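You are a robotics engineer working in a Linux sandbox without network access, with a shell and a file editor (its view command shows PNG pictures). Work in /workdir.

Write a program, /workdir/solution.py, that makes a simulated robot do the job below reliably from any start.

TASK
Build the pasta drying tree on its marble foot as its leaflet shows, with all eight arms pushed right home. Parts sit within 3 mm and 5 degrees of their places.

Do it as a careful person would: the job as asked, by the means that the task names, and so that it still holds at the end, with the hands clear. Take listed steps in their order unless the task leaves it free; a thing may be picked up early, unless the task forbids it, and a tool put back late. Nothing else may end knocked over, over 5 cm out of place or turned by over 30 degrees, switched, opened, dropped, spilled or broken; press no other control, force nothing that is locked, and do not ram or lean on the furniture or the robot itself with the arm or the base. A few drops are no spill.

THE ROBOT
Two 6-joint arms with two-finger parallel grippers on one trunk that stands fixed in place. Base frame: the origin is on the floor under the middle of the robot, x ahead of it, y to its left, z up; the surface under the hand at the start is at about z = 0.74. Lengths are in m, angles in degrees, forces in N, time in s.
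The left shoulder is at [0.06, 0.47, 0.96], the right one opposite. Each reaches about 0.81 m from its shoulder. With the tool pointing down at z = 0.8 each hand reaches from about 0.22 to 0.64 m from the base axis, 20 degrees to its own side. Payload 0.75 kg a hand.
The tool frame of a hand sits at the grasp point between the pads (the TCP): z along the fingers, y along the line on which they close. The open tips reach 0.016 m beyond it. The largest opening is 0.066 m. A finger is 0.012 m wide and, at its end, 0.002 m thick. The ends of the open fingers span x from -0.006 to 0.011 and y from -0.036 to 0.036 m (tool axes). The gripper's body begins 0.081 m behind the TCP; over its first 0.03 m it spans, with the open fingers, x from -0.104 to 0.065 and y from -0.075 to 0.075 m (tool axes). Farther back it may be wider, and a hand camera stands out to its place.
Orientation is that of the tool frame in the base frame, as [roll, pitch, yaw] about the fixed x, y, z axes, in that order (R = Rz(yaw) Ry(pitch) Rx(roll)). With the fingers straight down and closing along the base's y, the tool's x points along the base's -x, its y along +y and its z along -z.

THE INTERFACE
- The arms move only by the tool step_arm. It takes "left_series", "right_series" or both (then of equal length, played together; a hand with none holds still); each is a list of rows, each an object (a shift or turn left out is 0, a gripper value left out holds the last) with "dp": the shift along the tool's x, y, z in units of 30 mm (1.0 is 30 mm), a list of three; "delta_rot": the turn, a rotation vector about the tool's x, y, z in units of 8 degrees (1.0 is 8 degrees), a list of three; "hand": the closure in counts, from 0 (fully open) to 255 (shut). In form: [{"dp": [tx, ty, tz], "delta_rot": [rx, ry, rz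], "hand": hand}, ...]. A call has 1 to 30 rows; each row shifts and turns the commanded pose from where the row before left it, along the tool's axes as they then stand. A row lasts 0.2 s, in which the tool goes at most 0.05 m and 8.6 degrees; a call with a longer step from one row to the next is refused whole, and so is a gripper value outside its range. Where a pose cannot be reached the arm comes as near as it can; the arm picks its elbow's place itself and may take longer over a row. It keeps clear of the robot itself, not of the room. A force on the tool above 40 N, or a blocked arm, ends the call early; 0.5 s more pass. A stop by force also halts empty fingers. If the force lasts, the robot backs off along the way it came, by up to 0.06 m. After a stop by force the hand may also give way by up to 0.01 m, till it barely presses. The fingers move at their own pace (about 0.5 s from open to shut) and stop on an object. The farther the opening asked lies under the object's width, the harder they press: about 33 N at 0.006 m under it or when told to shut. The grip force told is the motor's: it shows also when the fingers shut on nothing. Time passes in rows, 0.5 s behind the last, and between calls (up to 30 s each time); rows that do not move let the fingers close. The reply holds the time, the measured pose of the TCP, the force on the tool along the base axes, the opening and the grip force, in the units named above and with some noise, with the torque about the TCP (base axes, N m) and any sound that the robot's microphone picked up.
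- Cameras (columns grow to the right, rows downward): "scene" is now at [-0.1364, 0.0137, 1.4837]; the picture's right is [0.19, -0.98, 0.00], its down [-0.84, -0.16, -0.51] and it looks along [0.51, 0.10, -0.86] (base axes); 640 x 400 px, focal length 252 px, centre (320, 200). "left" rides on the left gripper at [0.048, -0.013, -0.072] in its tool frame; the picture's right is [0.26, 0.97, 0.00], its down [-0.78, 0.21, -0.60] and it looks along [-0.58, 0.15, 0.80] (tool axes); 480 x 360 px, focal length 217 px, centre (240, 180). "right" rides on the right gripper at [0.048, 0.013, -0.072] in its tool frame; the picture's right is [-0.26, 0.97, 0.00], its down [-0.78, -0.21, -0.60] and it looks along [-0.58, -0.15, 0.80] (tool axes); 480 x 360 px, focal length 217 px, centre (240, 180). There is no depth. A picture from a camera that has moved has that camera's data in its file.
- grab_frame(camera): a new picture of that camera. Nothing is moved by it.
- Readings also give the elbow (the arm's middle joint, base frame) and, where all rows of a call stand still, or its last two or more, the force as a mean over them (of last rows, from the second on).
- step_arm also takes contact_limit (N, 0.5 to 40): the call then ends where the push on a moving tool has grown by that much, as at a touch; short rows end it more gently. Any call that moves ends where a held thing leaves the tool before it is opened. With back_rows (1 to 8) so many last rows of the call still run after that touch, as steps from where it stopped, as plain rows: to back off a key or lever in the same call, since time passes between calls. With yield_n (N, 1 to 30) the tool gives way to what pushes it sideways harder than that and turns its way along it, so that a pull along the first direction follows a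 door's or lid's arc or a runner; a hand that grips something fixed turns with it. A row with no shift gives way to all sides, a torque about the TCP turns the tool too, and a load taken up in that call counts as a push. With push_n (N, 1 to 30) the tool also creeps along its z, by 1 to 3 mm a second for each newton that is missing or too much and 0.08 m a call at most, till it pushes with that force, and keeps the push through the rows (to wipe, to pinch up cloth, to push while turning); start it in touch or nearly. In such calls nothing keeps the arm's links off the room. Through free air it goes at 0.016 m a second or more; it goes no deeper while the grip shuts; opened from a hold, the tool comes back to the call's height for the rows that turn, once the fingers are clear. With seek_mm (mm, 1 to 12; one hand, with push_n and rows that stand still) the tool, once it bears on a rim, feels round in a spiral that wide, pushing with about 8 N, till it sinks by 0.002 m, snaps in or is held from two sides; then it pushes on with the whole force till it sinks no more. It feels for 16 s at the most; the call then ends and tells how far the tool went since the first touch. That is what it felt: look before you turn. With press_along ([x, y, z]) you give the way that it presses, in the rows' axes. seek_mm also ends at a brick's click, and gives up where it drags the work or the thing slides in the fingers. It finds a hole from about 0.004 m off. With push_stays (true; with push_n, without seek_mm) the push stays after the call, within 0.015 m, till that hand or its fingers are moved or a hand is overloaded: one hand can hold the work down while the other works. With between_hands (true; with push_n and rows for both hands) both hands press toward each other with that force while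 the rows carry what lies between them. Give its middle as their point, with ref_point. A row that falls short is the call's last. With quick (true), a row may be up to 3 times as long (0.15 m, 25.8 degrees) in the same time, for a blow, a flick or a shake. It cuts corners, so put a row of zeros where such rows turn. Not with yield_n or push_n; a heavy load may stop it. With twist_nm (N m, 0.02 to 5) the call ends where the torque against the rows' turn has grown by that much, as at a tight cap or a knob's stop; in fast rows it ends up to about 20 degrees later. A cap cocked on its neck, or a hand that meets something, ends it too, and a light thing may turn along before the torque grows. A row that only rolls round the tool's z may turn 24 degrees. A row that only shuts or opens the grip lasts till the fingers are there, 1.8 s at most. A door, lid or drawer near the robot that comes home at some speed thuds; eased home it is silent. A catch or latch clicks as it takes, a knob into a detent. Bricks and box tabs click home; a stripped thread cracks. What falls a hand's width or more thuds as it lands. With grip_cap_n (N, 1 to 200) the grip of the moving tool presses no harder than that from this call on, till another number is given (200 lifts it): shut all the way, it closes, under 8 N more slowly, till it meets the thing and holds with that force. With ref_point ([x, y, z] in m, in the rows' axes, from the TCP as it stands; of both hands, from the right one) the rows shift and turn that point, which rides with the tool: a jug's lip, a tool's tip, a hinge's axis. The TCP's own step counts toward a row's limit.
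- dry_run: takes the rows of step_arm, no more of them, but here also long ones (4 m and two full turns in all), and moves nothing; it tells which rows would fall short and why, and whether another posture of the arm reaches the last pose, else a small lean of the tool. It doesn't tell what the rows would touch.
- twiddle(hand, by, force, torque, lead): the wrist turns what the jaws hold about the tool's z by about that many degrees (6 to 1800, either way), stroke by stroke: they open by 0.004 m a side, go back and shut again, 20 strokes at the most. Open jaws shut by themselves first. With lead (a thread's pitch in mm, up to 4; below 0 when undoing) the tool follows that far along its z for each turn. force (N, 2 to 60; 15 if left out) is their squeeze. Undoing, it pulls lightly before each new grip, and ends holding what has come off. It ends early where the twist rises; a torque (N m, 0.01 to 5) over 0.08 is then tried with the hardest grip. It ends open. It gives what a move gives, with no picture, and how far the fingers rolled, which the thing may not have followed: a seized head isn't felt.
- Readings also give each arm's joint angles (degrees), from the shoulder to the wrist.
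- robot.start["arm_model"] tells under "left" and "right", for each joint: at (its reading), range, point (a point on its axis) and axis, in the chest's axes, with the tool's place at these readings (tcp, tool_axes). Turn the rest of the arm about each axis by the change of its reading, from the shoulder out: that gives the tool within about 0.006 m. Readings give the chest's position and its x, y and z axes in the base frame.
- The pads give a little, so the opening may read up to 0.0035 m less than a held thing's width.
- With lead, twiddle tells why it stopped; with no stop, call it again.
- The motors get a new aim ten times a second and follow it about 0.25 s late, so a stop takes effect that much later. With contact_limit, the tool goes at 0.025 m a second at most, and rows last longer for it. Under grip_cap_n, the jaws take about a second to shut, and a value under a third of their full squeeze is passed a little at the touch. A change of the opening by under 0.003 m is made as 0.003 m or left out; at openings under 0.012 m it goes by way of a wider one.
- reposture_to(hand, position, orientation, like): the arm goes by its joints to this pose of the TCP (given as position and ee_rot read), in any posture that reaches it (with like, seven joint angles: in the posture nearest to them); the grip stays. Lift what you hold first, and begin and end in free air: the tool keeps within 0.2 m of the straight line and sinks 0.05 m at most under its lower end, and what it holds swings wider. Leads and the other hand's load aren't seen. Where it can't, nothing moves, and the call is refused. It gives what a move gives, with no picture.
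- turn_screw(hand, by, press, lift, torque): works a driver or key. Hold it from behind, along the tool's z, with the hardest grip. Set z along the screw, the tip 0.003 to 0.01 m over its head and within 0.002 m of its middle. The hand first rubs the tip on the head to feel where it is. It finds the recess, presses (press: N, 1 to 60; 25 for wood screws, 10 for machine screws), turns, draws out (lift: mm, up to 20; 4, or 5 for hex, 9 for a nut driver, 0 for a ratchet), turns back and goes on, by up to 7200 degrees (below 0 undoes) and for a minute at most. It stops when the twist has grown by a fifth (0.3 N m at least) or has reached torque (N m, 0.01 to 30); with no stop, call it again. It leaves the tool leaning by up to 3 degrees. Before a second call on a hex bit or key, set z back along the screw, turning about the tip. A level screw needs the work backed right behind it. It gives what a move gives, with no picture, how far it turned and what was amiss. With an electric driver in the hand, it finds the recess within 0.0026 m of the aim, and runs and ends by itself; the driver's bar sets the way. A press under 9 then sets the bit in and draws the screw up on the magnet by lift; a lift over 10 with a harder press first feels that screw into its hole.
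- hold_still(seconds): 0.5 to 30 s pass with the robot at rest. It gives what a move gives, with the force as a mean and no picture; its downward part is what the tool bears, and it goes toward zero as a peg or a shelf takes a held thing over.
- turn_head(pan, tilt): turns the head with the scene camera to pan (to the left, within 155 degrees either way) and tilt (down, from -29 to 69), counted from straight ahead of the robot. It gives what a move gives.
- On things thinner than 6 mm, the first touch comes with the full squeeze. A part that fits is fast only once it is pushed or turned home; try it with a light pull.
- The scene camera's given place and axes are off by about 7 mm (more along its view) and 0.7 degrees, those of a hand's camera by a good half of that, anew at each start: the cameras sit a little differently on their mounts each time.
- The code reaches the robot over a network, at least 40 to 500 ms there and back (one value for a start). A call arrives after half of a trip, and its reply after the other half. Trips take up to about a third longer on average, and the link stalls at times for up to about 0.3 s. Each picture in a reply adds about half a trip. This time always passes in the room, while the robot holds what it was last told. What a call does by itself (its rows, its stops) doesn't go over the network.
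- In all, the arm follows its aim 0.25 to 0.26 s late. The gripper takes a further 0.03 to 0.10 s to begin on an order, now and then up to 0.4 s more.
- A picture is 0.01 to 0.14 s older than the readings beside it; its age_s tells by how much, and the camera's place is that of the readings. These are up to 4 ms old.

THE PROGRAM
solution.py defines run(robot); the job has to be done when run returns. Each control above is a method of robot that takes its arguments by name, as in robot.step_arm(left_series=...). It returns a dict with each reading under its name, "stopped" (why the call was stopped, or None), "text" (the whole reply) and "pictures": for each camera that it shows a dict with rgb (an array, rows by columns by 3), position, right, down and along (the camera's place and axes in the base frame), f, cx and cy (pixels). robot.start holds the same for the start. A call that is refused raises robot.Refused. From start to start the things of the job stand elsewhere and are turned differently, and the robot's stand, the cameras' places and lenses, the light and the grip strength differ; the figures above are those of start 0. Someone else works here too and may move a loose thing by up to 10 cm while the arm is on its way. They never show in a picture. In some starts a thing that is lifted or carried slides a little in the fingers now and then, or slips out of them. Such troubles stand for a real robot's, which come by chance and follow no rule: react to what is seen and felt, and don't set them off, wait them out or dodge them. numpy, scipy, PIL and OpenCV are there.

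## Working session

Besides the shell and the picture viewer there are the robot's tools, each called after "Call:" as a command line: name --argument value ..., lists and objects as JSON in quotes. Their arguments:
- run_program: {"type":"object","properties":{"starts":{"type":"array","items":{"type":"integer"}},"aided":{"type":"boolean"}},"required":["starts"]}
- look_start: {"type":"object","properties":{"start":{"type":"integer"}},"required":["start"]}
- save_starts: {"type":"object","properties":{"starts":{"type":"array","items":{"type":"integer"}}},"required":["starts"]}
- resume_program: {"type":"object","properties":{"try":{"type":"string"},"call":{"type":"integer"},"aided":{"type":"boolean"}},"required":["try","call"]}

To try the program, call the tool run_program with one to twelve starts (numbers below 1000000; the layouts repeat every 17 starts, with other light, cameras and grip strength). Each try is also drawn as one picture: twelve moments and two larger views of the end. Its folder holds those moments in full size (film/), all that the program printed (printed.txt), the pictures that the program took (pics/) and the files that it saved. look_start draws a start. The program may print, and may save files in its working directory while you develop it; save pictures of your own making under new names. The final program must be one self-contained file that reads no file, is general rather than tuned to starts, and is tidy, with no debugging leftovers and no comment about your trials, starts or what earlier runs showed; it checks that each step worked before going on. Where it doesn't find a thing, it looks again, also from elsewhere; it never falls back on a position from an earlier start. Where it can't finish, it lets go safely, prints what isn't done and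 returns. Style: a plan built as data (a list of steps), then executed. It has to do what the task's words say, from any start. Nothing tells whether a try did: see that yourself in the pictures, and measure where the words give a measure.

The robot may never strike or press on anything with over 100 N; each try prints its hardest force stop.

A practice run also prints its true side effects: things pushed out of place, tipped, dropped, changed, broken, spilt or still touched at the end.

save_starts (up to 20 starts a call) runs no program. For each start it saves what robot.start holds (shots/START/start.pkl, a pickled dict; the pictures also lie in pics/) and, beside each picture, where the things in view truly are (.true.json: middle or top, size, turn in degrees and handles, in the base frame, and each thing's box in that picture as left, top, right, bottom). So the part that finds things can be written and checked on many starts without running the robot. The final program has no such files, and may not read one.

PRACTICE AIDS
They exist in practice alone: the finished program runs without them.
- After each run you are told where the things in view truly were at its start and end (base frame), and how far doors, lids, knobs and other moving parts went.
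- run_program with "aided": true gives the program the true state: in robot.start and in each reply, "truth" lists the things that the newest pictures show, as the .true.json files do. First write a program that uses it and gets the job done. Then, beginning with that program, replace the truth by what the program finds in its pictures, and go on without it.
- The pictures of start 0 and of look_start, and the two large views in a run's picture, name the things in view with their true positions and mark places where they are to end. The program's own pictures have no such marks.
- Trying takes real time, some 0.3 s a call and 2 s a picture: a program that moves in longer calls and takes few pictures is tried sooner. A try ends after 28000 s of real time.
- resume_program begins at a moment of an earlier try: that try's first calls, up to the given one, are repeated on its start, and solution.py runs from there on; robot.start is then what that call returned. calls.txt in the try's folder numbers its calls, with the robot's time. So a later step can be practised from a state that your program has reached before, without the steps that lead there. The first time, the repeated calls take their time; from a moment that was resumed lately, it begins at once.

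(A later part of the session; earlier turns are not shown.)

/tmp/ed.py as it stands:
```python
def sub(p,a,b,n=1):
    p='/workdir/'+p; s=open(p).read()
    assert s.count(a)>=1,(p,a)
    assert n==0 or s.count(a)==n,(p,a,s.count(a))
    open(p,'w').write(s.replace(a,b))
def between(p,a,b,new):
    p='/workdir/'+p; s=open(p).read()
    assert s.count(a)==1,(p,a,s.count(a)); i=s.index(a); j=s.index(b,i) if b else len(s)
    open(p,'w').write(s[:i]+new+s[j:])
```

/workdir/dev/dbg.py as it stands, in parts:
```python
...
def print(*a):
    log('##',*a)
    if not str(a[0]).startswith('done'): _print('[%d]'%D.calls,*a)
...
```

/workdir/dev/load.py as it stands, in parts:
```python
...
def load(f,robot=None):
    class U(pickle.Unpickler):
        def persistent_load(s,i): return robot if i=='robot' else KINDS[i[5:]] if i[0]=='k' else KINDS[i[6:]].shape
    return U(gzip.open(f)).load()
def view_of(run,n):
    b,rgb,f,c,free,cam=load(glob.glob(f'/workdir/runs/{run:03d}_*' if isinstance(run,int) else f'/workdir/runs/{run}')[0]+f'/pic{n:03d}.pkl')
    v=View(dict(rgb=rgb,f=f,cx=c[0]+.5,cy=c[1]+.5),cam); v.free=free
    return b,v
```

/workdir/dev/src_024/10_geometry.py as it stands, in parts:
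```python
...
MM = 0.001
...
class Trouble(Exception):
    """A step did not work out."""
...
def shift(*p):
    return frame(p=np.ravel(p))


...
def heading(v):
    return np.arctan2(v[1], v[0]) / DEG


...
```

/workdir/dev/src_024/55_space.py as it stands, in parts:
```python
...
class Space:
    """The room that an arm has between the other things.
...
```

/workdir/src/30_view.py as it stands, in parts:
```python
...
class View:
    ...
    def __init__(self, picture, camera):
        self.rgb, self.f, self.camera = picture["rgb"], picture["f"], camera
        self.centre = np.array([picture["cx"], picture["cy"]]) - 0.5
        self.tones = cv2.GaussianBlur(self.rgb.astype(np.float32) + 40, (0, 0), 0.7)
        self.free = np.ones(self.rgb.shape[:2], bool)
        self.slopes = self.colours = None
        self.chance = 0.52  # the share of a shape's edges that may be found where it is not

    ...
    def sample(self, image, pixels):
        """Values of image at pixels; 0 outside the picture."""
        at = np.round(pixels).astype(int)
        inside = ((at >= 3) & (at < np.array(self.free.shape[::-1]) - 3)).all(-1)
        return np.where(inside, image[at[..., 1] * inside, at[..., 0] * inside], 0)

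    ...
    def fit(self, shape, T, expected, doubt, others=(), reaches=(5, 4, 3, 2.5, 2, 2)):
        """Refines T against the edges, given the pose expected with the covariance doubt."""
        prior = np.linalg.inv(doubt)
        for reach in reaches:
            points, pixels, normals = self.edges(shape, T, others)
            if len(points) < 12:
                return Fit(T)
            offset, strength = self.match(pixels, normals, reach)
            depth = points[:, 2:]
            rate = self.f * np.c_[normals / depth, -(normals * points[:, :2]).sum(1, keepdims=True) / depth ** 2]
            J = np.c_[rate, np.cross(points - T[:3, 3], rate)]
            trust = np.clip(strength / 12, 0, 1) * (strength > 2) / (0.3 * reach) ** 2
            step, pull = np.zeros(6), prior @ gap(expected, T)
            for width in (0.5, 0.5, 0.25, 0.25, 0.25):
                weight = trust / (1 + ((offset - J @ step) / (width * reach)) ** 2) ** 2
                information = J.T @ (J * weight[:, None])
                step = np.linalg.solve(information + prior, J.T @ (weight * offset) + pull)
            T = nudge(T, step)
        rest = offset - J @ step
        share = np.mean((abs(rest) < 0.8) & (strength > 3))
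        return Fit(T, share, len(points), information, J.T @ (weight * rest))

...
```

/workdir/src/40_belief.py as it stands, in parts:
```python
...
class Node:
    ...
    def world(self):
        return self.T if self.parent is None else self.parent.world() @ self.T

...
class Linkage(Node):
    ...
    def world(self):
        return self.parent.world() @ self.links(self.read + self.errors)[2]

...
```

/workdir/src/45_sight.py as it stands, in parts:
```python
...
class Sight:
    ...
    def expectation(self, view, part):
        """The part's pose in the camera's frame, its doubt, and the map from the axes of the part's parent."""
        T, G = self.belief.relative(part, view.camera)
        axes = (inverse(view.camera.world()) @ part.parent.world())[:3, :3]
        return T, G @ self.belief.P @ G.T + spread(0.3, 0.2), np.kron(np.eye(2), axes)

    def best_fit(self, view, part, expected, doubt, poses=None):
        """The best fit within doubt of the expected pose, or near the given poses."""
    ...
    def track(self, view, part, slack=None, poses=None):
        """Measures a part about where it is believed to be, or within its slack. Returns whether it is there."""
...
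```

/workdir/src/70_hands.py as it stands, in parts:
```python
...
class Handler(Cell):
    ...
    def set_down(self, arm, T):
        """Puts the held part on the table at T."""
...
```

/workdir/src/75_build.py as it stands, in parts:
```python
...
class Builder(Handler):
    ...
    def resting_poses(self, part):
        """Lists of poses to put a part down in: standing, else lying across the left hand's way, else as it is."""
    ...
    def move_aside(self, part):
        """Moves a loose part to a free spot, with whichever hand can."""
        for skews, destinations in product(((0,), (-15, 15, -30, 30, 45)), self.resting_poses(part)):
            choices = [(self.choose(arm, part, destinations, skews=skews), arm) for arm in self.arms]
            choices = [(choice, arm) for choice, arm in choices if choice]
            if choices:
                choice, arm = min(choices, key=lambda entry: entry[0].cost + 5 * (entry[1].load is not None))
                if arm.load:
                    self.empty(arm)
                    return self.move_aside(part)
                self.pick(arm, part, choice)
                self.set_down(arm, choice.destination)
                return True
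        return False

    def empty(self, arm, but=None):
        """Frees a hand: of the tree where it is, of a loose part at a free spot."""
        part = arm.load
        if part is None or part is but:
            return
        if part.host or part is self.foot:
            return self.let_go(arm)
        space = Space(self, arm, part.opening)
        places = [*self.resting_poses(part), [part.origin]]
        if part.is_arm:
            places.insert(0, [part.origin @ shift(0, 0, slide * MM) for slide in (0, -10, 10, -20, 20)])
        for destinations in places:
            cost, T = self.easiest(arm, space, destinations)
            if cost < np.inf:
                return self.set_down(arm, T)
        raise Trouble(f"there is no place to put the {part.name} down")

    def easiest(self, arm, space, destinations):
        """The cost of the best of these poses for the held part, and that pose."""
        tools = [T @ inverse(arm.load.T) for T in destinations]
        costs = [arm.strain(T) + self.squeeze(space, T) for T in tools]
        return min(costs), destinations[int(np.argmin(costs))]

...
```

```bash
cd /workdir; cat dev/load.py; cat tools/ed.py; cat tools/lg.sh; ls runs/033*; cat runs/033_start65/log.txt | head -120
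```

```text
import sys,glob,pickle,types,json
exec(''.join(open(f).read() for f in sorted(glob.glob('/workdir/src/*.py'))))
np.set_printoptions(precision=1,suppress=True,linewidth=200)
_m=sys.modules['sol']=types.ModuleType('sol')
for _n,_c in list(globals().items()):
    if isinstance(_c,type) and _c.__module__ not in('builtins','collections','itertools','scipy.spatial._qhull'): setattr(_m,_n,_c)
def mmdeg(x): return np.r_[x[:3]/MM,x[3:]/DEG]
def pic(f):
    d=json.load(open(f[:-4]+'.json')); d['rgb']=cv2.imread(f)[:,:,::-1].copy(); return d
import gzip
def load(f,robot=None):
    class U(pickle.Unpickler):
        def persistent_load(s,i): return robot if i=='robot' else KINDS[i[5:]] if i[0]=='k' else KINDS[i[6:]].shape
    return U(gzip.open(f)).load()
def view_of(run,n):
    b,rgb,f,c,free,cam=load(glob.glob(f'/workdir/runs/{run:03d}_*' if isinstance(run,int) else f'/workdir/runs/{run}')[0]+f'/pic{n:03d}.pkl')
    v=View(dict(rgb=rgb,f=f,cx=c[0]+.5,cy=c[1]+.5),cam); v.free=free
    return b,v
def sub(p,a,b,n=1):
    p='/workdir/'+p; s=open(p).read()
    assert s.count(a)>=1,(p,a)
    assert n==0 or s.count(a)==n,(p,a,s.count(a))
    open(p,'w').write(s.replace(a,b))
def between(p,a,b,new):
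    p='/workdir/'+p; s=open(p).read()
    assert s.count(a)==1,(p,a,s.count(a)); i=s.index(a); j=s.index(b,i) if b else len(s)
    open(p,'w').write(s[:i]+new+s[j:])
#!/bin/bash
# lg.sh run from to
sed 's/dq10.*off/off/; s/  */ /g' /workdir/runs/$1/log.txt | grep -v "settle" | awk -F'[][ ]' -v a=$2 -v b=$3 '$2>=a && $2<=b' | cut -c1-${4:-150}
runs/033_start1001:
calls.txt
film
film.png
fit001.jpg
fit002.jpg
fit003.jpg
fit004.jpg
fit005.jpg
fit006.jpg
fit007.jpg
fit008.jpg
fit009.jpg
fit010.jpg
fit011.jpg
fit012.jpg
fit013.jpg
fit014.jpg
fit015.jpg
fit016.jpg
fit017.jpg
fit018.jpg
fit019.jpg
fit020.jpg
fit021.jpg
fit022.jpg
fit023.jpg
fit024.jpg
fit025.jpg
fit026.jpg
fit027.jpg
fit028.jpg
fit029.jpg
fit030.jpg
fit031.jpg
fit032.jpg
fit033.jpg
fit034.jpg
fit035.jpg
fit036.jpg
fit037.jpg
fit038.jpg
fit039.jpg
fit040.jpg
fit041.jpg
fit042.jpg
fit043.jpg
fit044.jpg
fit045.jpg
fit046.jpg
fit047.jpg
fit048.jpg
fit049.jpg
fit050.jpg
fit051.jpg
fit052.jpg
fit053.jpg
fit054.jpg
fit055.jpg
fit056.jpg
fit057.jpg
fit058.jpg
fit059.jpg
fit060.jpg
fit061.jpg
fit062.jpg
fit063.jpg
fit064.jpg
fit065.jpg
fit066.jpg
fit067.jpg
fit068.jpg
fit069.jpg
fit070.jpg
fit071.jpg
fit072.jpg
fit073.jpg
fit074.jpg
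fit075.jpg
fit076.jpg
fit077.jpg
fit078.jpg
fit079.jpg
fit080.jpg
fit081.jpg
fit082.jpg
fit083.jpg
fit084.jpg
fit085.jpg
fit086.jpg
fit087.jpg
fit088.jpg
fit089.jpg
fit090.jpg
fit091.jpg
fit092.jpg
fit093.jpg
fit094.jpg
fit095.jpg
fit096.jpg
fit097.jpg
fit098.jpg
fit099.jpg
fit100.jpg
fit101.jpg
fit102.jpg
fit103.jpg
fit104.jpg
fit105.jpg
fit106.jpg
fit107.jpg
fit108.jpg
fit109.jpg
fit110.jpg
fit111.jpg
fit112.jpg
fit113.jpg
fit114.jpg
fit115.jpg
fit116.jpg
fit117.jpg
fit118.jpg
fit119.jpg
fit120.jpg
fit121.jpg
fit122.jpg
fit123.jpg
fit124.jpg
fit125.jpg
fit126.jpg
fit127.jpg
fit128.jpg
fit129.jpg
fit130.jpg
fit131.jpg
fit132.jpg
fit133.jpg
fit134.jpg
fit135.jpg
fit136.jpg
fit137.jpg
fit138.jpg
fit139.jpg
fit140.jpg
fit141.jpg
fit142.jpg
log.txt
pic001.pkl
pic002.pkl
pic003.pkl
pic004.pkl
pic005.pkl
pic006.pkl
pic007.pkl
pic008.pkl
pic009.pkl
pic010.pkl
pic011.pkl
pic012.pkl
pic013.pkl
pic014.pkl
pic015.pkl
pic016.pkl
pic017.pkl
pic018.pkl
pic019.pkl
pic020.pkl
pic021.pkl
pic022.pkl
pic023.pkl
pic024.pkl
pic025.pkl
pic026.pkl
pic027.pkl
pic028.pkl
pic029.pkl
pic030.pkl
pic031.pkl
pic032.pkl
pic033.pkl
pic034.pkl
pic035.pkl
pic036.pkl
pic037.pkl
pic038.pkl
pic039.pkl
pic040.pkl
pic041.pkl
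pic042.pkl
pic043.pkl
pic044.pkl
pic045.pkl
pic046.pkl
pic047.pkl
pic048.pkl
pic049.pkl
pic050.pkl
pic051.pkl
pic052.pkl
pic053.pkl
pic054.pkl
pic055.pkl
pic056.pkl
pic057.pkl
pic058.pkl
pic059.pkl
pic060.pkl
pic061.pkl
pic062.pkl
pic063.pkl
pic064.pkl
pic065.pkl
pic066.pkl
pic067.pkl
pic068.pkl
pic069.pkl
pic070.pkl
pic071.pkl
pic072.pkl
pic073.pkl
pic074.pkl
pic075.pkl
pic076.pkl
pic077.pkl
pic078.pkl
pic079.pkl
pic080.pkl
pic081.pkl
pic082.pkl
pic083.pkl
pic084.pkl
pic085.pkl
pic086.pkl
pic087.pkl
pic088.pkl
pic089.pkl
pic090.pkl
pic091.pkl
pic092.pkl
pic093.pkl
pic094.pkl
pic095.pkl
pic096.pkl
pic097.pkl
pic098.pkl
pic099.pkl
pic100.pkl
pic101.pkl
pic102.pkl
pic103.pkl
pic104.pkl
pic105.pkl
pic106.pkl
pic107.pkl
pic108.pkl
pic109.pkl
pic110.pkl
pic111.pkl
pic112.pkl
pic113.pkl
pic114.pkl
pic115.pkl
pic116.pkl
pic117.pkl
pic118.pkl
pic119.pkl
pic120.pkl
pic121.pkl
pic122.pkl
pic123.pkl
pic124.pkl
pic125.pkl
pic126.pkl
pic127.pkl
pic128.pkl
pic129.pkl
pic130.pkl
pic131.pkl
pic132.pkl
pic133.pkl
pic134.pkl
pic135.pkl
pic136.pkl
pic137.pkl
pic138.pkl
pic139.pkl
pic140.pkl
pic141.pkl
pic142.pkl
pics
printed.txt
solution.py
state0000.pkl
state0028.pkl
state0041.pkl
state0060.pkl
state0096.pkl
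state0124.pkl
state0149.pkl
state0189.pkl
state0233.pkl
state0277.pkl
state0321.pkl
state0328.pkl
state0354.pkl
state0380.pkl
state0420.pkl
state0465.pkl
state0486.pkl
state0530.pkl
state0579.pkl
state0586.pkl
truth001.json
truth002.json
truth003.json
truth004.json
truth005.json
truth006.json
truth007.json
truth008.json
truth009.json
truth010.json
truth011.json
truth012.json
truth013.json
truth014.json
truth015.json
truth016.json
truth017.json
truth018.json
truth019.json
truth020.json
truth021.json
truth022.json
truth023.json
truth024.json
truth025.json
truth026.json
truth027.json
truth028.json
truth029.json
truth030.json
truth031.json
truth032.json
truth033.json
truth034.json
truth035.json
truth036.json
truth037.json
truth038.json
truth039.json
truth040.json
truth041.json
truth042.json
truth043.json
truth044.json
truth045.json
truth046.json
truth047.json
truth048.json
truth049.json
truth050.json
truth051.json
truth052.json
truth053.json
truth054.json
truth055.json
truth056.json
truth057.json
truth058.json
truth059.json
truth060.json
truth061.json
truth062.json
truth063.json
truth064.json
truth065.json
truth066.json
truth067.json
truth068.json
truth069.json
truth070.json
truth071.json
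truth072.json
truth073.json
truth074.json
truth075.json
truth076.json
truth077.json
truth078.json
truth079.json
truth080.json
truth081.json
truth082.json
truth083.json
truth084.json
truth085.json
truth086.json
truth087.json
truth088.json
truth089.json
truth090.json
truth091.json
truth092.json
truth093.json
truth094.json
truth095.json
truth096.json
truth097.json
truth098.json
truth099.json
truth100.json
truth101.json
truth102.json
truth103.json
truth104.json
truth105.json
truth106.json
truth107.json
truth108.json
truth109.json
truth110.json
truth111.json
truth112.json
truth113.json
truth114.json
truth115.json
truth116.json
truth117.json
truth118.json
truth119.json
truth120.json
truth121.json
truth122.json
truth123.json
truth124.json
truth125.json
truth126.json
truth127.json
truth128.json
truth129.json
truth130.json
truth131.json
truth132.json
truth133.json
truth134.json
truth135.json
truth136.json
truth137.json
truth138.json
truth139.json
truth140.json
truth141.json
truth142.json

runs/033_start142:
calls.txt
film
film.png
fit001.jpg
fit002.jpg
fit003.jpg
fit004.jpg
fit005.jpg
fit006.jpg
fit007.jpg
fit008.jpg
fit009.jpg
fit010.jpg
fit011.jpg
fit012.jpg
fit013.jpg
fit014.jpg
fit015.jpg
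fit016.jpg
fit017.jpg
fit018.jpg
fit019.jpg
fit020.jpg
fit021.jpg
fit022.jpg
fit023.jpg
fit024.jpg
fit025.jpg
fit026.jpg
fit027.jpg
fit028.jpg
fit029.jpg
fit030.jpg
fit031.jpg
fit032.jpg
fit033.jpg
fit034.jpg
fit035.jpg
fit036.jpg
fit037.jpg
fit038.jpg
fit039.jpg
fit040.jpg
fit041.jpg
fit042.jpg
fit043.jpg
fit044.jpg
fit045.jpg
fit046.jpg
fit047.jpg
fit048.jpg
fit049.jpg
fit050.jpg
fit051.jpg
fit052.jpg
fit053.jpg
fit054.jpg
fit055.jpg
fit056.jpg
fit057.jpg
fit058.jpg
fit059.jpg
fit060.jpg
fit061.jpg
fit062.jpg
fit063.jpg
fit064.jpg
fit065.jpg
fit066.jpg
fit067.jpg
fit068.jpg
fit069.jpg
fit070.jpg
fit071.jpg
fit072.jpg
fit073.jpg
fit074.jpg
fit075.jpg
fit076.jpg
fit077.jpg
fit078.jpg
fit079.jpg
fit080.jpg
fit081.jpg
fit082.jpg
fit083.jpg
fit084.jpg
fit085.jpg
fit086.jpg
fit087.jpg
fit088.jpg
fit089.jpg
fit090.jpg
fit091.jpg
fit092.jpg
fit093.jpg
fit094.jpg
fit095.jpg
fit096.jpg
fit097.jpg
fit098.jpg
fit099.jpg
fit100.jpg
fit101.jpg
fit102.jpg
fit103.jpg
fit104.jpg
fit105.jpg
fit106.jpg
fit107.jpg
fit108.jpg
fit109.jpg
fit110.jpg
fit111.jpg
fit112.jpg
fit113.jpg
fit114.jpg
fit115.jpg
fit116.jpg
fit117.jpg
fit118.jpg
fit119.jpg
fit120.jpg
fit121.jpg
fit122.jpg
fit123.jpg
fit124.jpg
fit125.jpg
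fit126.jpg
fit127.jpg
fit128.jpg
fit129.jpg
fit130.jpg
log.txt
pic001.pkl
pic002.pkl
pic003.pkl
pic004.pkl
pic005.pkl
pic006.pkl
pic007.pkl
pic008.pkl
pic009.pkl
pic010.pkl
pic011.pkl
pic012.pkl
pic013.pkl
pic014.pkl
pic015.pkl
pic016.pkl
pic017.pkl
pic018.pkl
pic019.pkl
pic020.pkl
pic021.pkl
pic022.pkl
pic023.pkl
pic024.pkl
pic025.pkl
pic026.pkl
pic027.pkl
pic028.pkl
pic029.pkl
pic030.pkl
pic031.pkl
pic032.pkl
pic033.pkl
pic034.pkl
pic035.pkl
pic036.pkl
pic037.pkl
pic038.pkl
pic039.pkl
pic040.pkl
pic041.pkl
pic042.pkl
pic043.pkl
pic044.pkl
pic045.pkl
pic046.pkl
pic047.pkl
pic048.pkl
pic049.pkl
pic050.pkl
pic051.pkl
pic052.pkl
pic053.pkl
pic054.pkl
pic055.pkl
pic056.pkl
pic057.pkl
pic058.pkl
pic059.pkl
pic060.pkl
pic061.pkl
pic062.pkl
pic063.pkl
pic064.pkl
pic065.pkl
pic066.pkl
pic067.pkl
pic068.pkl
pic069.pkl
pic070.pkl
pic071.pkl
pic072.pkl
pic073.pkl
pic074.pkl
pic075.pkl
pic076.pkl
pic077.pkl
pic078.pkl
pic079.pkl
pic080.pkl
pic081.pkl
pic082.pkl
pic083.pkl
pic084.pkl
pic085.pkl
pic086.pkl
pic087.pkl
pic088.pkl
pic089.pkl
pic090.pkl
pic091.pkl
pic092.pkl
pic093.pkl
pic094.pkl
pic095.pkl
pic096.pkl
pic097.pkl
pic098.pkl
pic099.pkl
pic100.pkl
pic101.pkl
pic102.pkl
pic103.pkl
pic104.pkl
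pic105.pkl
pic106.pkl
pic107.pkl
pic108.pkl
pic109.pkl
pic110.pkl
pic111.pkl
pic112.pkl
pic113.pkl
pic114.pkl
pic115.pkl
pic116.pkl
pic117.pkl
pic118.pkl
pic119.pkl
pic120.pkl
pic121.pkl
pic122.pkl
pic123.pkl
pic124.pkl
pic125.pkl
pic126.pkl
pic127.pkl
pic128.pkl
pic129.pkl
pic130.pkl
pics
printed.txt
solution.py
state0000.pkl
state0017.pkl
state0035.pkl
state0039.pkl
state0068.pkl
state0093.pkl
state0137.pkl
state0184.pkl
state0233.pkl
state0276.pkl
state0294.pkl
state0301.pkl
state0328.pkl
state0357.pkl
state0397.pkl
state0444.pkl
state0494.pkl
state0545.pkl
state0552.pkl
truth001.json
truth002.json
truth003.json
truth004.json
truth005.json
truth006.json
truth007.json
truth008.json
truth009.json
truth010.json
truth011.json
truth012.json
truth013.json
truth014.json
truth015.json
truth016.json
truth017.json
truth018.json
truth019.json
truth020.json
truth021.json
truth022.json
truth023.json
truth024.json
truth025.json
truth026.json
truth027.json
truth028.json
truth029.json
truth030.json
truth031.json
truth032.json
truth033.json
truth034.json
truth035.json
truth036.json
truth037.json
truth038.json
truth039.json
truth040.json
truth041.json
truth042.json
truth043.json
truth044.json
truth045.json
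truth046.json
truth047.json
truth048.json
truth049.json
truth050.json
truth051.json
truth052.json
truth053.json
truth054.json
truth055.json
truth056.json
truth057.json
truth058.json
truth059.json
truth060.json
truth061.json
truth062.json
truth063.json
truth064.json
truth065.json
truth066.json
truth067.json
truth068.json
truth069.json
truth070.json
truth071.json
truth072.json
truth073.json
truth074.json
truth075.json
truth076.json
truth077.json
truth078.json
truth079.json
truth080.json
truth081.json
truth082.json
truth083.json
truth084.json
truth085.json
truth086.json
truth087.json
truth088.json
truth089.json
truth090.json
truth091.json
truth092.json
truth093.json
truth094.json
truth095.json
truth096.json
truth097.json
truth098.json
truth099.json
truth100.json
truth101.json
truth102.json
truth103.json
truth104.json
truth105.json
truth106.json
truth107.json
truth108.json
truth109.json
truth110.json
truth111.json
truth112.json
truth113.json
truth114.json
truth115.json
truth116.json
truth117.json
truth118.json
truth119.json
truth120.json
truth121.json
truth122.json
truth123.json
truth124.json
truth125.json
truth126.json
truth127.json
truth128.json
truth129.json
truth130.json

runs/033_start65:
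calls.txt
film
film.png
fit001.jpg
fit002.jpg
fit003.jpg
fit004.jpg
fit005.jpg
fit006.jpg
fit007.jpg
fit008.jpg
fit009.jpg
fit010.jpg
fit011.jpg
fit012.jpg
fit013.jpg
fit014.jpg
fit015.jpg
fit016.jpg
fit017.jpg
fit018.jpg
fit019.jpg
fit020.jpg
fit021.jpg
fit022.jpg
fit023.jpg
fit024.jpg
fit025.jpg
fit026.jpg
fit027.jpg
fit028.jpg
fit029.jpg
fit030.jpg
fit031.jpg
fit032.jpg
fit033.jpg
fit034.jpg
fit035.jpg
fit036.jpg
fit037.jpg
fit038.jpg
fit039.jpg
fit040.jpg
fit041.jpg
fit042.jpg
fit043.jpg
fit044.jpg
fit045.jpg
fit046.jpg
fit047.jpg
fit048.jpg
fit049.jpg
fit050.jpg
fit051.jpg
fit052.jpg
fit053.jpg
fit054.jpg
fit055.jpg
fit056.jpg
fit057.jpg
fit058.jpg
fit059.jpg
fit060.jpg
fit061.jpg
fit062.jpg
fit063.jpg
fit064.jpg
fit065.jpg
fit066.jpg
fit067.jpg
fit068.jpg
fit069.jpg
fit070.jpg
fit071.jpg
fit072.jpg
fit073.jpg
fit074.jpg
fit075.jpg
fit076.jpg
fit077.jpg
fit078.jpg
fit079.jpg
log.txt
pic001.pkl
pic002.pkl
pic003.pkl
pic004.pkl
pic005.pkl
pic006.pkl
pic007.pkl
pic008.pkl
pic009.pkl
pic010.pkl
pic011.pkl
pic012.pkl
pic013.pkl
pic014.pkl
pic015.pkl
pic016.pkl
pic017.pkl
pic018.pkl
pic019.pkl
pic020.pkl
pic021.pkl
pic022.pkl
pic023.pkl
pic024.pkl
pic025.pkl
pic026.pkl
pic027.pkl
pic028.pkl
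pic029.pkl
pic030.pkl
pic031.pkl
pic032.pkl
pic033.pkl
pic034.pkl
pic035.pkl
pic036.pkl
pic037.pkl
pic038.pkl
pic039.pkl
pic040.pkl
pic041.pkl
pic042.pkl
pic043.pkl
pic044.pkl
pic045.pkl
pic046.pkl
pic047.pkl
pic048.pkl
pic049.pkl
pic050.pkl
pic051.pkl
pic052.pkl
pic053.pkl
pic054.pkl
pic055.pkl
pic056.pkl
pic057.pkl
pic058.pkl
pic059.pkl
pic060.pkl
pic061.pkl
pic062.pkl
pic063.pkl
pic064.pkl
pic065.pkl
pic066.pkl
pic067.pkl
pic068.pkl
pic069.pkl
pic070.pkl
pic071.pkl
pic072.pkl
pic073.pkl
pic074.pkl
pic075.pkl
pic076.pkl
pic077.pkl
pic078.pkl
pic079.pkl
pics
printed.txt
solution.py
state0000.pkl
state0023.pkl
state0064.pkl
state0067.pkl
state0075.pkl
state0079.pkl
state0105.pkl
state0109.pkl
state0135.pkl
state0161.pkl
state0187.pkl
state0191.pkl
truth001.json
truth002.json
truth003.json
truth004.json
truth005.json
truth006.json
truth007.json
truth008.json
truth009.json
truth010.json
truth011.json
truth012.json
truth013.json
truth014.json
truth015.json
truth016.json
truth017.json
truth018.json
truth019.json
truth020.json
truth021.json
truth022.json
truth023.json
truth024.json
truth025.json
truth026.json
truth027.json
truth028.json
truth029.json
truth030.json
truth031.json
truth032.json
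truth033.json
truth034.json
truth035.json
truth036.json
truth037.json
truth038.json
truth039.json
truth040.json
truth041.json
truth042.json
truth043.json
truth044.json
truth045.json
truth046.json
truth047.json
truth048.json
truth049.json
truth050.json
truth051.json
truth052.json
truth053.json
truth054.json
truth055.json
truth056.json
truth057.json
truth058.json
truth059.json
truth060.json
truth061.json
truth062.json
truth063.json
truth064.json
truth065.json
truth066.json
truth067.json
truth068.json
truth069.json
truth070.json
truth071.json
truth072.json
truth073.json
truth074.json
truth075.json
truth076.json
truth077.json
truth078.json
truth079.json
[2 2s]  pic 1 left
[2 2s]   calibrate left True [ 46.8  -9.7 -69.6]
[5 4s]  pic 2 right
[5 4s]   calibrate right True [ 46.4  14.5 -70.2]
[8 7s]  pic 3 scene
[8 7s]    settle travel right [ 4.2  0.9 -3.3  0.2  0.8 -0. ]
[9 12s]    settle travel left [-1.   0.1  0.2  0.1  0.1  0.1]
[10 12s]  pic 4 left
[10 12s]      ident foot OK 0.69/124 [544.5  52.3 740. ]
[10 12s]      ident spacer OK 0.95/154 [592.1 255.7 740. ]
[10 12s]      track arm 1 OK 0.87/125 [ -5.6 -15.6  -1.4  -0.3  -1.4   0.3]
[10 12s]      reconsider arm 1 [  0.   -1.8 -34.8  -0.4  -0.   -1.4]
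[10 12s]      ident arm 1 OK 0.87/125 [ 461.1 -202.   761. ]
[10 12s]    settle travel right [ 2.5  0.4 -4.3  0.3  1.  -0.1]
[11 16s]    settle travel left [ 0.3  0.3 -1.   0.1  0.  -0.1]
[12 16s]  pic 5 left
[12 16s]      track spacer OK 0.77/194 0.78/194 [ 2.9  2.9 -0.8  0.2 -0.1  0.1]
[12 16s]      ident column OK 0.80/238 [461.1 292.2 740. ]
[12 16s]      ident dark hub OK 0.84/236 [576.1 353.3 740. ]
[12 16s]      ident finial NO 0.86/42 [372.3 297.6 739.8]
[12 16s]    settle travel right [ 2.   0.4 -4.5  0.3  1.1 -0.1]
[13 20s]    settle travel left [ 1.6  0.4 -0.3 -0.1  0.1  0.1]
[14 20s]  pic 6 left
[14 20s]      track column OK 0.87/228 [-0.2  0.2 -0.2 -0.1  0.2 -0.3]
[14 20s]      track dark hub OK 0.92/248 [ 0.6  0.3 -0.1 -0.   0.   0.3]
[14 20s]      track spacer OK 0.81/129 [ 0.2 -0.   0.1 -0.   0.   0.1]
[14 20s]      ident teal hub OK 0.92/191 [479.5 196.3 740. ]
[14 20s]      ident arm 2 NO 0.91/149 [667.3 468.4 761. ]
[14 20s]      ident arm 2 NO 0.86/99 [616.3 468.7 760.8]
[14 20s]    settle travel right [ 1.6  0.4 -4.5  0.3  1.1 -0.1]
[15 24s]    settle travel left [ 2.  -1.7 -0.1 -0.1 -0.1 -0.2]
[16 24s]  pic 7 left
[16 24s]      track foot NO 0.36/67 0.46/65 [544.4  51.4 740. ]
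[16 24s]      track column OK 0.87/297 [-0.7 -0.1 -0.5  0.1  0.3  0.1]
[16 24s]      track dark hub OK 0.84/212 [ 0.2  0.1 -0.   0.  -0.   0.1]
[16 24s]      track teal hub OK 0.86/237 [ 0.  -0.1 -0.2  0.  -0.   0.3]
[16 24s]      ident finial OK 0.74/125 [371.7 297.7 740. ]
[17 34s]    settle travel left [-0.2  1.9 -0.5  0.1  0.3  0. ]
[18 38s]    settle travel right [-2.3 -0.   0.3  0.1  0.1 -0.2]
[19 38s]  pic 8 right
[19 38s]      ident arm 2 OK 0.99/179 [ 588.9 -246.9  761. ]
[19 38s]      ident arm 3 OK 0.99/163 [ 622.5 -265.6  761. ]
[19 38s]      ident arm 4 OK 1.00/149 [ 560.5 -235.8  761. ]
[19 38s]      ident arm 5 NO 0.74/84 [ 532.2 -215.4  762.2]
[19 38s]      ident arm 5 NO 1.00/76 [ 528.9 -222.6  762.3]
[19 38s]      ident arm 5 NO 1.00/76 [ 528.9 -222.6  762.3]
[19 38s]      ident arm 5 NO 1.00/76 [ 528.9 -222.6  762.3]
[19 38s]    settle travel left [0.3 1.7 0.1 0.1 0.2 0. ]
[20 45s]    settle travel right [ 0.5 -0.5 -1.1 -0.1  0.1  0. ]
[21 45s]  pic 9 right
[21 45s]      track arm 1 OK 0.99/125 [ 2.3  8.8 -0.3  0.2 -0.  -0.2]
[21 45s]      track arm 2 OK 0.96/178 [-2.3  4.7 -5.8  1.9  1.1  0.6]
[21 45s]      track arm 3 OK 1.00/176 [-0.   0.3  0.   0.1 -0.1 -0. ]
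[21 45s]      track arm 4 OK 1.00/177 [ 0.3  0.7 -0.3 -0.2  0.  -0.1]
[21 45s]      ident arm 5 OK 0.98/178 [ 492.5 -209.8  761. ]
[21 45s]      ident arm 6 OK 0.92/158 [ 519.8 -233.6  761. ]
[21 45s]      ident arm 7 NO 1.00/77 [ 429.  -184.9  762. ]
[21 45s]      ident arm 7 NO 0.70/152 [757.7 -39.7 762.2]
[21 45s]    settle travel left [ 2.1  3.5  0.9  0.1  0.1 -0.2]
[22 52s]    settle travel right [ 1.4 -0.6 -0.4  0.1  0.   0.1]
[23 52s]  pic 10 right
[23 52s]      track foot OK 0.29/95 0.89/97 [ 1.8  5.1  5.4  0.6 -1.4 -3.1]
[23 52s]      track arm 1 OK 0.97/177 [-3.2 -0.9 -2.1  1.3  2.  -0.5]
[23 52s]      track arm 2 OK 0.92/99 [-0.1  0.1 -0.8  0.1  0.2  0. ]
[23 52s]      track arm 4 OK 0.97/124 [ 0.2  0.4 -0.1  0.   0.  -0.1]
[23 52s]      track arm 5 OK 0.99/177 [-0.4 -0.8 -0.3  0.  -0.1 -0.1]
[23 52s]      track arm 6 OK 0.81/167 [-0.1  0.   0.1  0.   0.  -0.1]
[23 52s]      ident arm 7 OK 1.00/180 [ 394.4 -171.9  761. ]
[23 52s]      ident arm 8 OK 1.00/179 [ 426.7 -185.2  761. ]
[23 52s]      track foot OK 0.94/124 [ 3.2  0.7  2.6 -0.1 -0.3 -0.5]
[23 52s]   workplace [490.  60. 740.] foot [545.2  55.8 740. ] table [330. 705. 705.]
[23 52s] ## done: find the parts
[24 58s]    settle travel right [ 1.1 -1.1  1.5  0.1 -0.1 -0. ]
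[25 63s]    settle travel left [-0.8 -0.4 -0.5  0.1  0.2 -0.1]
[26 63s]  pic 11 left
[26 63s]      track spacer OK 0.73/138 0.72/138 [ 0.1  0.   0.3 -0.1 -0.2 -0.1]
[27 66s]    settle left 1 [ 1.1 -0.2  0.7 -0.2 -0.2 -0. ]
[28 66s]  pic 12 left
[28 66s]      track spacer OK 0.84/141 [ 0.5 -0.2  0.5 -0.1  0.   0. ]
[30 69s]    settle left 2 [ 0.7  0.4 -0.1  0.1 -0.1 -0.1]
[32 72s]   GRASPED left spacer (0,) w 32.7 tilt 15 [ 1.9 -0.   1.3 -0.1  0.2 -0. ] q [-21.  48.  71.  -4.  47.  14.]
[33 74s]   SET DOWN spacer [470. 400. 740.]
[34 80s]    settle travel left [ 1.1  0.4 -0.1  0.1 -0.1 -0.1]
[35 80s]  pic 13 left
[35 80s]      track spacer OK 0.88/107 0.88/107 [ 0.2 -0.3 -0.1  0.1  0.3  0.2]
[36 82s]    settle left 1 [ 1.1  1.3  0.6  0.2 -0.1  0.5]
[37 84s]    push left [ 1.9  0.4  4.1 -0.1 -0.3 -0.1] F [-3.4  2.5 14.1] other [0. 0. 0.] dq10 [ 1 -5 -2  1  5  1] [-1  1  1 -1 -1  1] off 
[41 88s]  pic 14 left
[41 88s]      track spacer OK 0.70/141 0.71/141 [-0.6 -0.4  0.2 -0.1  0.  -0.3]
[41 88s]    settle travel right [ 0.3 -1.3  0.7  0.2 -0.1 -0.1]
[43 100s]    settle travel left [ 1.  -0.1 -1.3  0.1 -0.1  0.1]
[44 100s]  pic 15 left
[44 100s]      track teal hub OK 0.91/258 [-0.2  3.   0.7  0.6  0.3 -0.1]
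[45 103s]    settle left 1 [-0.4 -1.  -1.2 -0.1  0.2  0. ]
[46 103s]  pic 16 left
[46 103s]      track teal hub OK 0.92/254 [-1.   0.2  0.1 -0.1  0.1 -0.1]
[50 109s]    settle left 4 [ 0.1 -0.   1.5  0.   0.1  0. ]
[52 112s]   GRASPED left teal hub (0,) w 55.4 tilt 25 [ 0.3 -0.  -0.1 -0.   0.   0. ] q [ -40.   59.   52.   18.   89. -140.]
[53 114s]   SET DOWN teal hub [390. 380. 740.]
[56 130s]    settle travel left [-1.8  0.3 -1.9 -0.2 -0.   0.1]
[57 130s]  pic 17 left
[57 130s]      track teal hub OK 0.91/204 0.92/204 [ 0.1  0.1  1.  -0.  -0.1 -0.2]
[59 134s]    settle left 2 [-0.2 -0.3 -0.7 -0.1  0.   0.1]
[60 135s]    push left [ 1.4 -0.5  4.2 -0.3 -0.2  0.4] F [-10.9   3.2  17.7] other [0. 0. 0.] dq10 [ 0 -7  0  1  3 -6] [ 0  1 -1 -1 -1  1] off 
[64 140s]  pic 18 left
[64 140s]      track teal hub OK 0.94/253 [ 0.6 -0.6  0.7 -0.   0.1 -0.3]
[64 140s] ## done: make room for the tree
[64 140s]   workplace [500.  70. 740.] foot [545.3  55.8 740. ] table [330. 705. 705.]
[64 140s]    settle travel right [-0.1 -1.3  1.1  0.2 -0.3 -0.1]
[66 148s]    settle travel left [-0.3  2.  -1.8 -0.1  0.2 -0. ]
[67 148s]  pic 19 left
[67 148s]      track foot NO 0.46/94 0.43/95 [545.3  55.8 740. ]
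[67 148s]      track arm 2 NO 0.53/159 0.57/162 [ 586.8 -254.4  761. ]
[67 148s]      track arm 3 OK 0.72/88 0.82/68 [-16.5  -3.3 -12.2   1.3  -0.1  -2.1]
[67 148s]      track arm 7 OK 0.59/80 0.81/73 [ 2.6 -8.3  1.8  0.   0.4  2.2]
[67 148s] ## trouble (bring the foot within reach): the foot was not seen where it should be
[67 148s]    settle travel right [-0.6 -1.   0.8  0.3 -0.4 -0.3]
[68 153s]    settle travel left [-0.5  1.1 -0.7  0.3  0.2 -0.1]
[69 153s]  pic 20 left
[69 153s]      track arm 1 OK 0.81/113 0.85/116 [  9.3 -12.6   5.9  -0.6  -0.    2.2]
```

```bash
cd /workdir; cat > /tmp/e.py <<'EOF'
import sys; sys.path.insert(0,'/workdir/tools')
from ed import *
sub('src/30_view.py','''        self.free = np.ones(self.rgb.shape[:2], bool)
''','''        self.free = np.ones(self.rgb.shape[:2], bool)
        self.glare = cv2.erode(self.rgb.min(2), np.ones((5, 5))) > 243  # no edge can show here
''')
sub('src/30_view.py','''        share = np.mean((abs(rest) < 0.8) & (strength > 3))
''','''        found = (abs(rest) < 0.8) & (strength > 3)
        share = np.maximum(found, self.chance * self.sample(self.glare, pixels)).mean()
''')
EOF
python /tmp/e.py; cat > /tmp/t.py <<'EOF'
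exec(open('/workdir/dev/load.py').read())
for n in (7,19,23,25,37,39,51):
    b,v=view_of('033_start65',n)
    f=b.foot
    if f.parent is None: print(n,'lost'); continue
    T,doubt,ax=b.expectation(v,f)
    fit=b.best_fit(v,f,T,doubt)
    print(n,'%.2f'%fit.share,fit.count,b.track(v,f),f.at/MM,heading(f.world()[:3,0]), v.glare.mean())
print([t for t in json.load(open('/workdir/runs/033_start65/truth019.json')) if 'foot' in t['name']])
EOF
python /tmp/t.py
```

```text
7 0.50 67 False [544.4  51.4 740. ] 18.78494223348768 0.24214699074074075
19 0.65 94 True [544.9  54.2 740. ] 16.30258827909976 0.5252256944444444
23 0.72 95 True [546.4  53.1 740. ] 11.124462206653924 0.5094502314814815
25 0.64 94 True [548.   53.3 740. ] 18.02545604452384 0.5008969907407408
37 0.66 92 True [542.7  52.1 740. ] 10.433214945414502 0.5286689814814814
39 0.65 92 True [542.9  53.  740. ] 15.743313947681045 0.5112094907407407
51 0.71 92 True [542.3  52.2 740. ] 9.629255617744164 0.526412037037037
[{'name': 'marble foot', 'centre': [0.543, 0.048, 0.76], 'size': [0.15, 0.15, 0.041], 'yaw': -77.0, 'tilt': 0, 'foot_top_z': [0.74, 0.781]}]
```

```bash
cd /workdir; cat > /tmp/e.py <<'EOF'
import sys; sys.path.insert(0,'/workdir/tools')
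from ed import *
sub('src/75_build.py','''                self.set_down(arm, choice.destination)
''','''                self.put_down(arm, destinations)
''')
between('src/75_build.py','''        space = Space(self, arm, part.opening)
        places = [*self''','''    def easiest''','''        self.put_down(arm, [part.origin @ shift(0, 0, slide * MM) for slide in (0, -10, 10, -20, 20) if part.is_arm])

    def put_down(self, arm, preferred):
        """Puts the held part down in one of the preferred poses, else at a free spot, else where it came from."""
        part, space = arm.load, Space(self, arm, arm.load.opening)
        for destinations in filter(len, (preferred, *self.resting_poses(part), [part.origin])):
            cost, T = self.easiest(arm, space, destinations)
            if cost < np.inf:
                return self.set_down(arm, T)
        raise Trouble(f"there is no place to put the {part.name} down")

''')
EOF
python /tmp/e.py; cat dev/fake.py; export OMP_NUM_THREADS=1 OPENBLAS_NUM_THREADS=1; time python dev/fake.py 15 2>&1 | tail -20
```

```text
# offline dry run: ideal kinematics, no vision
import sys,time; sys.path.insert(0,'/workdir/dev')
import glob
exec(''.join(open(f).read() for f in sorted(glob.glob('/workdir/src/*.py'))))
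from data import layout,pictures
import pickle
np.set_printoptions(precision=1,suppress=True,linewidth=200)
NAMES={'marble foot':'foot','tall column':'column','dark hub':'dark hub','short spacer':'spacer','teal hub':'teal hub','ball finial':'finial'}
class Fake:
    class Refused(Exception): pass
    def __init__(s):
        s.T={'left':pointing([.27,.1,1.06],0,0),'right':pointing([.31,-.16,1.04],0,0)}; s.w={'left':.066,'right':.066}; s.calls=s.rows=s.pics=0; s.start=s.reply(); s.target=None
    def reply(s):
        r={'stopped':None,'text':''}; s.calls+=1
        for k,T in s.T.items():
            R=T[:3,:3]; r[k+'_position']=T[:3,3]; r[k+'_ee_rot']=[heading([R[2,2],R[2,1]]),-np.arcsin(R[2,0])/DEG,heading(R[:,0])]; r[k+'_grip_width']=s.w[k]; r[k+'_joint angles']=[]
        return r
    def step_arm(s,**kw):
        (k,rows),=kw.items(); k=k.split('_')[0]; s.rows+=len(rows)
        for r in rows:
            if 'dp' in r: s.T[k]=s.T[k]@frame(spin(np.array(r['delta_rot'])*8*DEG),np.array(r['dp'])*.03)
            if 'hand' in r: s.w[k]=s.target.width if r['hand']==255 else .066*(1-r['hand']/255)
        return s.reply()
    def reposture_to(s,hand,position,orientation,like):
        s.T[hand]=frame(about_z(orientation[2])@about_y(orientation[1])@about_x(orientation[0]),position); return s.reply()
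Arm.lag=lambda s,q,w: 0*q
class V:
    def against(s,b): return s
def pic(s,arm): s.robot.pics+=1; return V()
Cell.picture=pic; Sight.track=lambda *a:True; Sight.shown=lambda *a:1; Sight.reconsider=lambda s,v,p:0
def press(s,arm,*a): p=arm.load; arm.push([p.world()@p.end,p.host.world()@p.seat@p.end],p.tip)
Handler.press=press; Handler.check_load=lambda *a:True; Sight.vanished=lambda *a:False
og=Handler.grasp
def grasp(s,arm,part,g,*a,**k):
    s.robot.target=part; T=part.world()@g
    if not part.host: LOG.append('%s:%s t%.0f s%.1f'%(arm.side[0],part.name,180-slope_of(T),arm.strain(T)))
    elif arm.strain(T)>2: LOG.append('hold s%.1f'%arm.strain(T))
    og(s,arm,part,g,*a,**k)
Handler.grasp=grasp
oe=Handler.enter
def enter(s,arm,host,seat):
    oe(s,arm,host,seat); x=arm.strain(arm.pose)
    if x>1: LOG.append('(in s%.1f)'%x)
Handler.enter=enter
FRONT={}
of=Arm.follow
def follow(s,path):
    if s.load and not s.load.host:
        m=min(s.cell.table.inset((Space.forearm(s,q)[2]@s.load.T)[:3,3]) for q in path)
        if m<0.02: LOG.append('OUT %s %.0f'%(s.load.name,m/MM))
    of(s,path)
Arm.follow=follow
def survey(s):
    d=pickle.load(open(f'/workdir/shots/{S}/start.pkl','rb')); p=d['pictures']['scene']
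    s.head.place(s.room,frame(spin(spin_of(np.c_[p['right'],p['down'],p['along']])),p['position']),spread(1,1)); s.table=Table(View(p,s.head))
    s.table.backs=[max(s.table.backs)-0.005]*2
    for a in s.arms: a.reset(a.parked)
    L=layout(S); n=0; ds=[t for t in L if t['name']=='drying arm']
    rack=[t for t in L if t['name']=='arm rest']; rack=rack[0] if rack else dict(centre=[.57,-.17,0],yaw=-90)
    s.table.rack=frame(about_z(rack['yaw']),rack['centre'][:2]+[TABLE])
    for t in L:
        if t['name'] in NAMES: s.parts[NAMES[t['name']]].put(s.room,frame(about_z(t['yaw']),t['centre'][:2]+[TABLE]),spread(1,1),ON_TABLE)
    for k in range(8): s.parts[f'arm {k+1}'].put(s.room,s.table.rack@shift(0,(k-3.5)*.035,.021)@LYING,spread(1,1),TUMBLED)
    s.workplace=s.best_workplace(); LOG.append('foot %s W %s'%(s.foot.at[:2]/MM,s.workplace[:2]/MM))
PLAN[0]=Step('find',survey,())
_print=print
def print(*a):
    if not str(a[0]).startswith('done'): LOG.append('\n   !! '+' '.join(map(str,a))+'\n')
for S in map(int,sys.argv[1:]):
    LOG=[]; t=time.time(); r=Fake(); run(r); _print(S,'%.0fs calls %d rows %d pics %d'%(time.time()-t,r.calls,r.rows,r.pics),' | '.join(l for l in LOG if not (l.startswith('r:arm') and l[-8:-1]=='t35 s0.')))
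15 10s calls 371 rows 3885 pics 127 foot [479. -98.] W [380. -30.] | l:teal hub t35 s0.4 | l:spacer t55 sinf | r:foot t25 s0.2 | l:column t35 s0.5 | l:dark hub t25 s0.7 | r:arm 1 t25 s0.7 | l:spacer t35 s0.6 | l:teal hub t35 s0.6 | r:arm 8 t25 s1.1 | l:finial t35 s0.8
real	0m9.977s
user	0m9.941s
sys	0m0.028s
```

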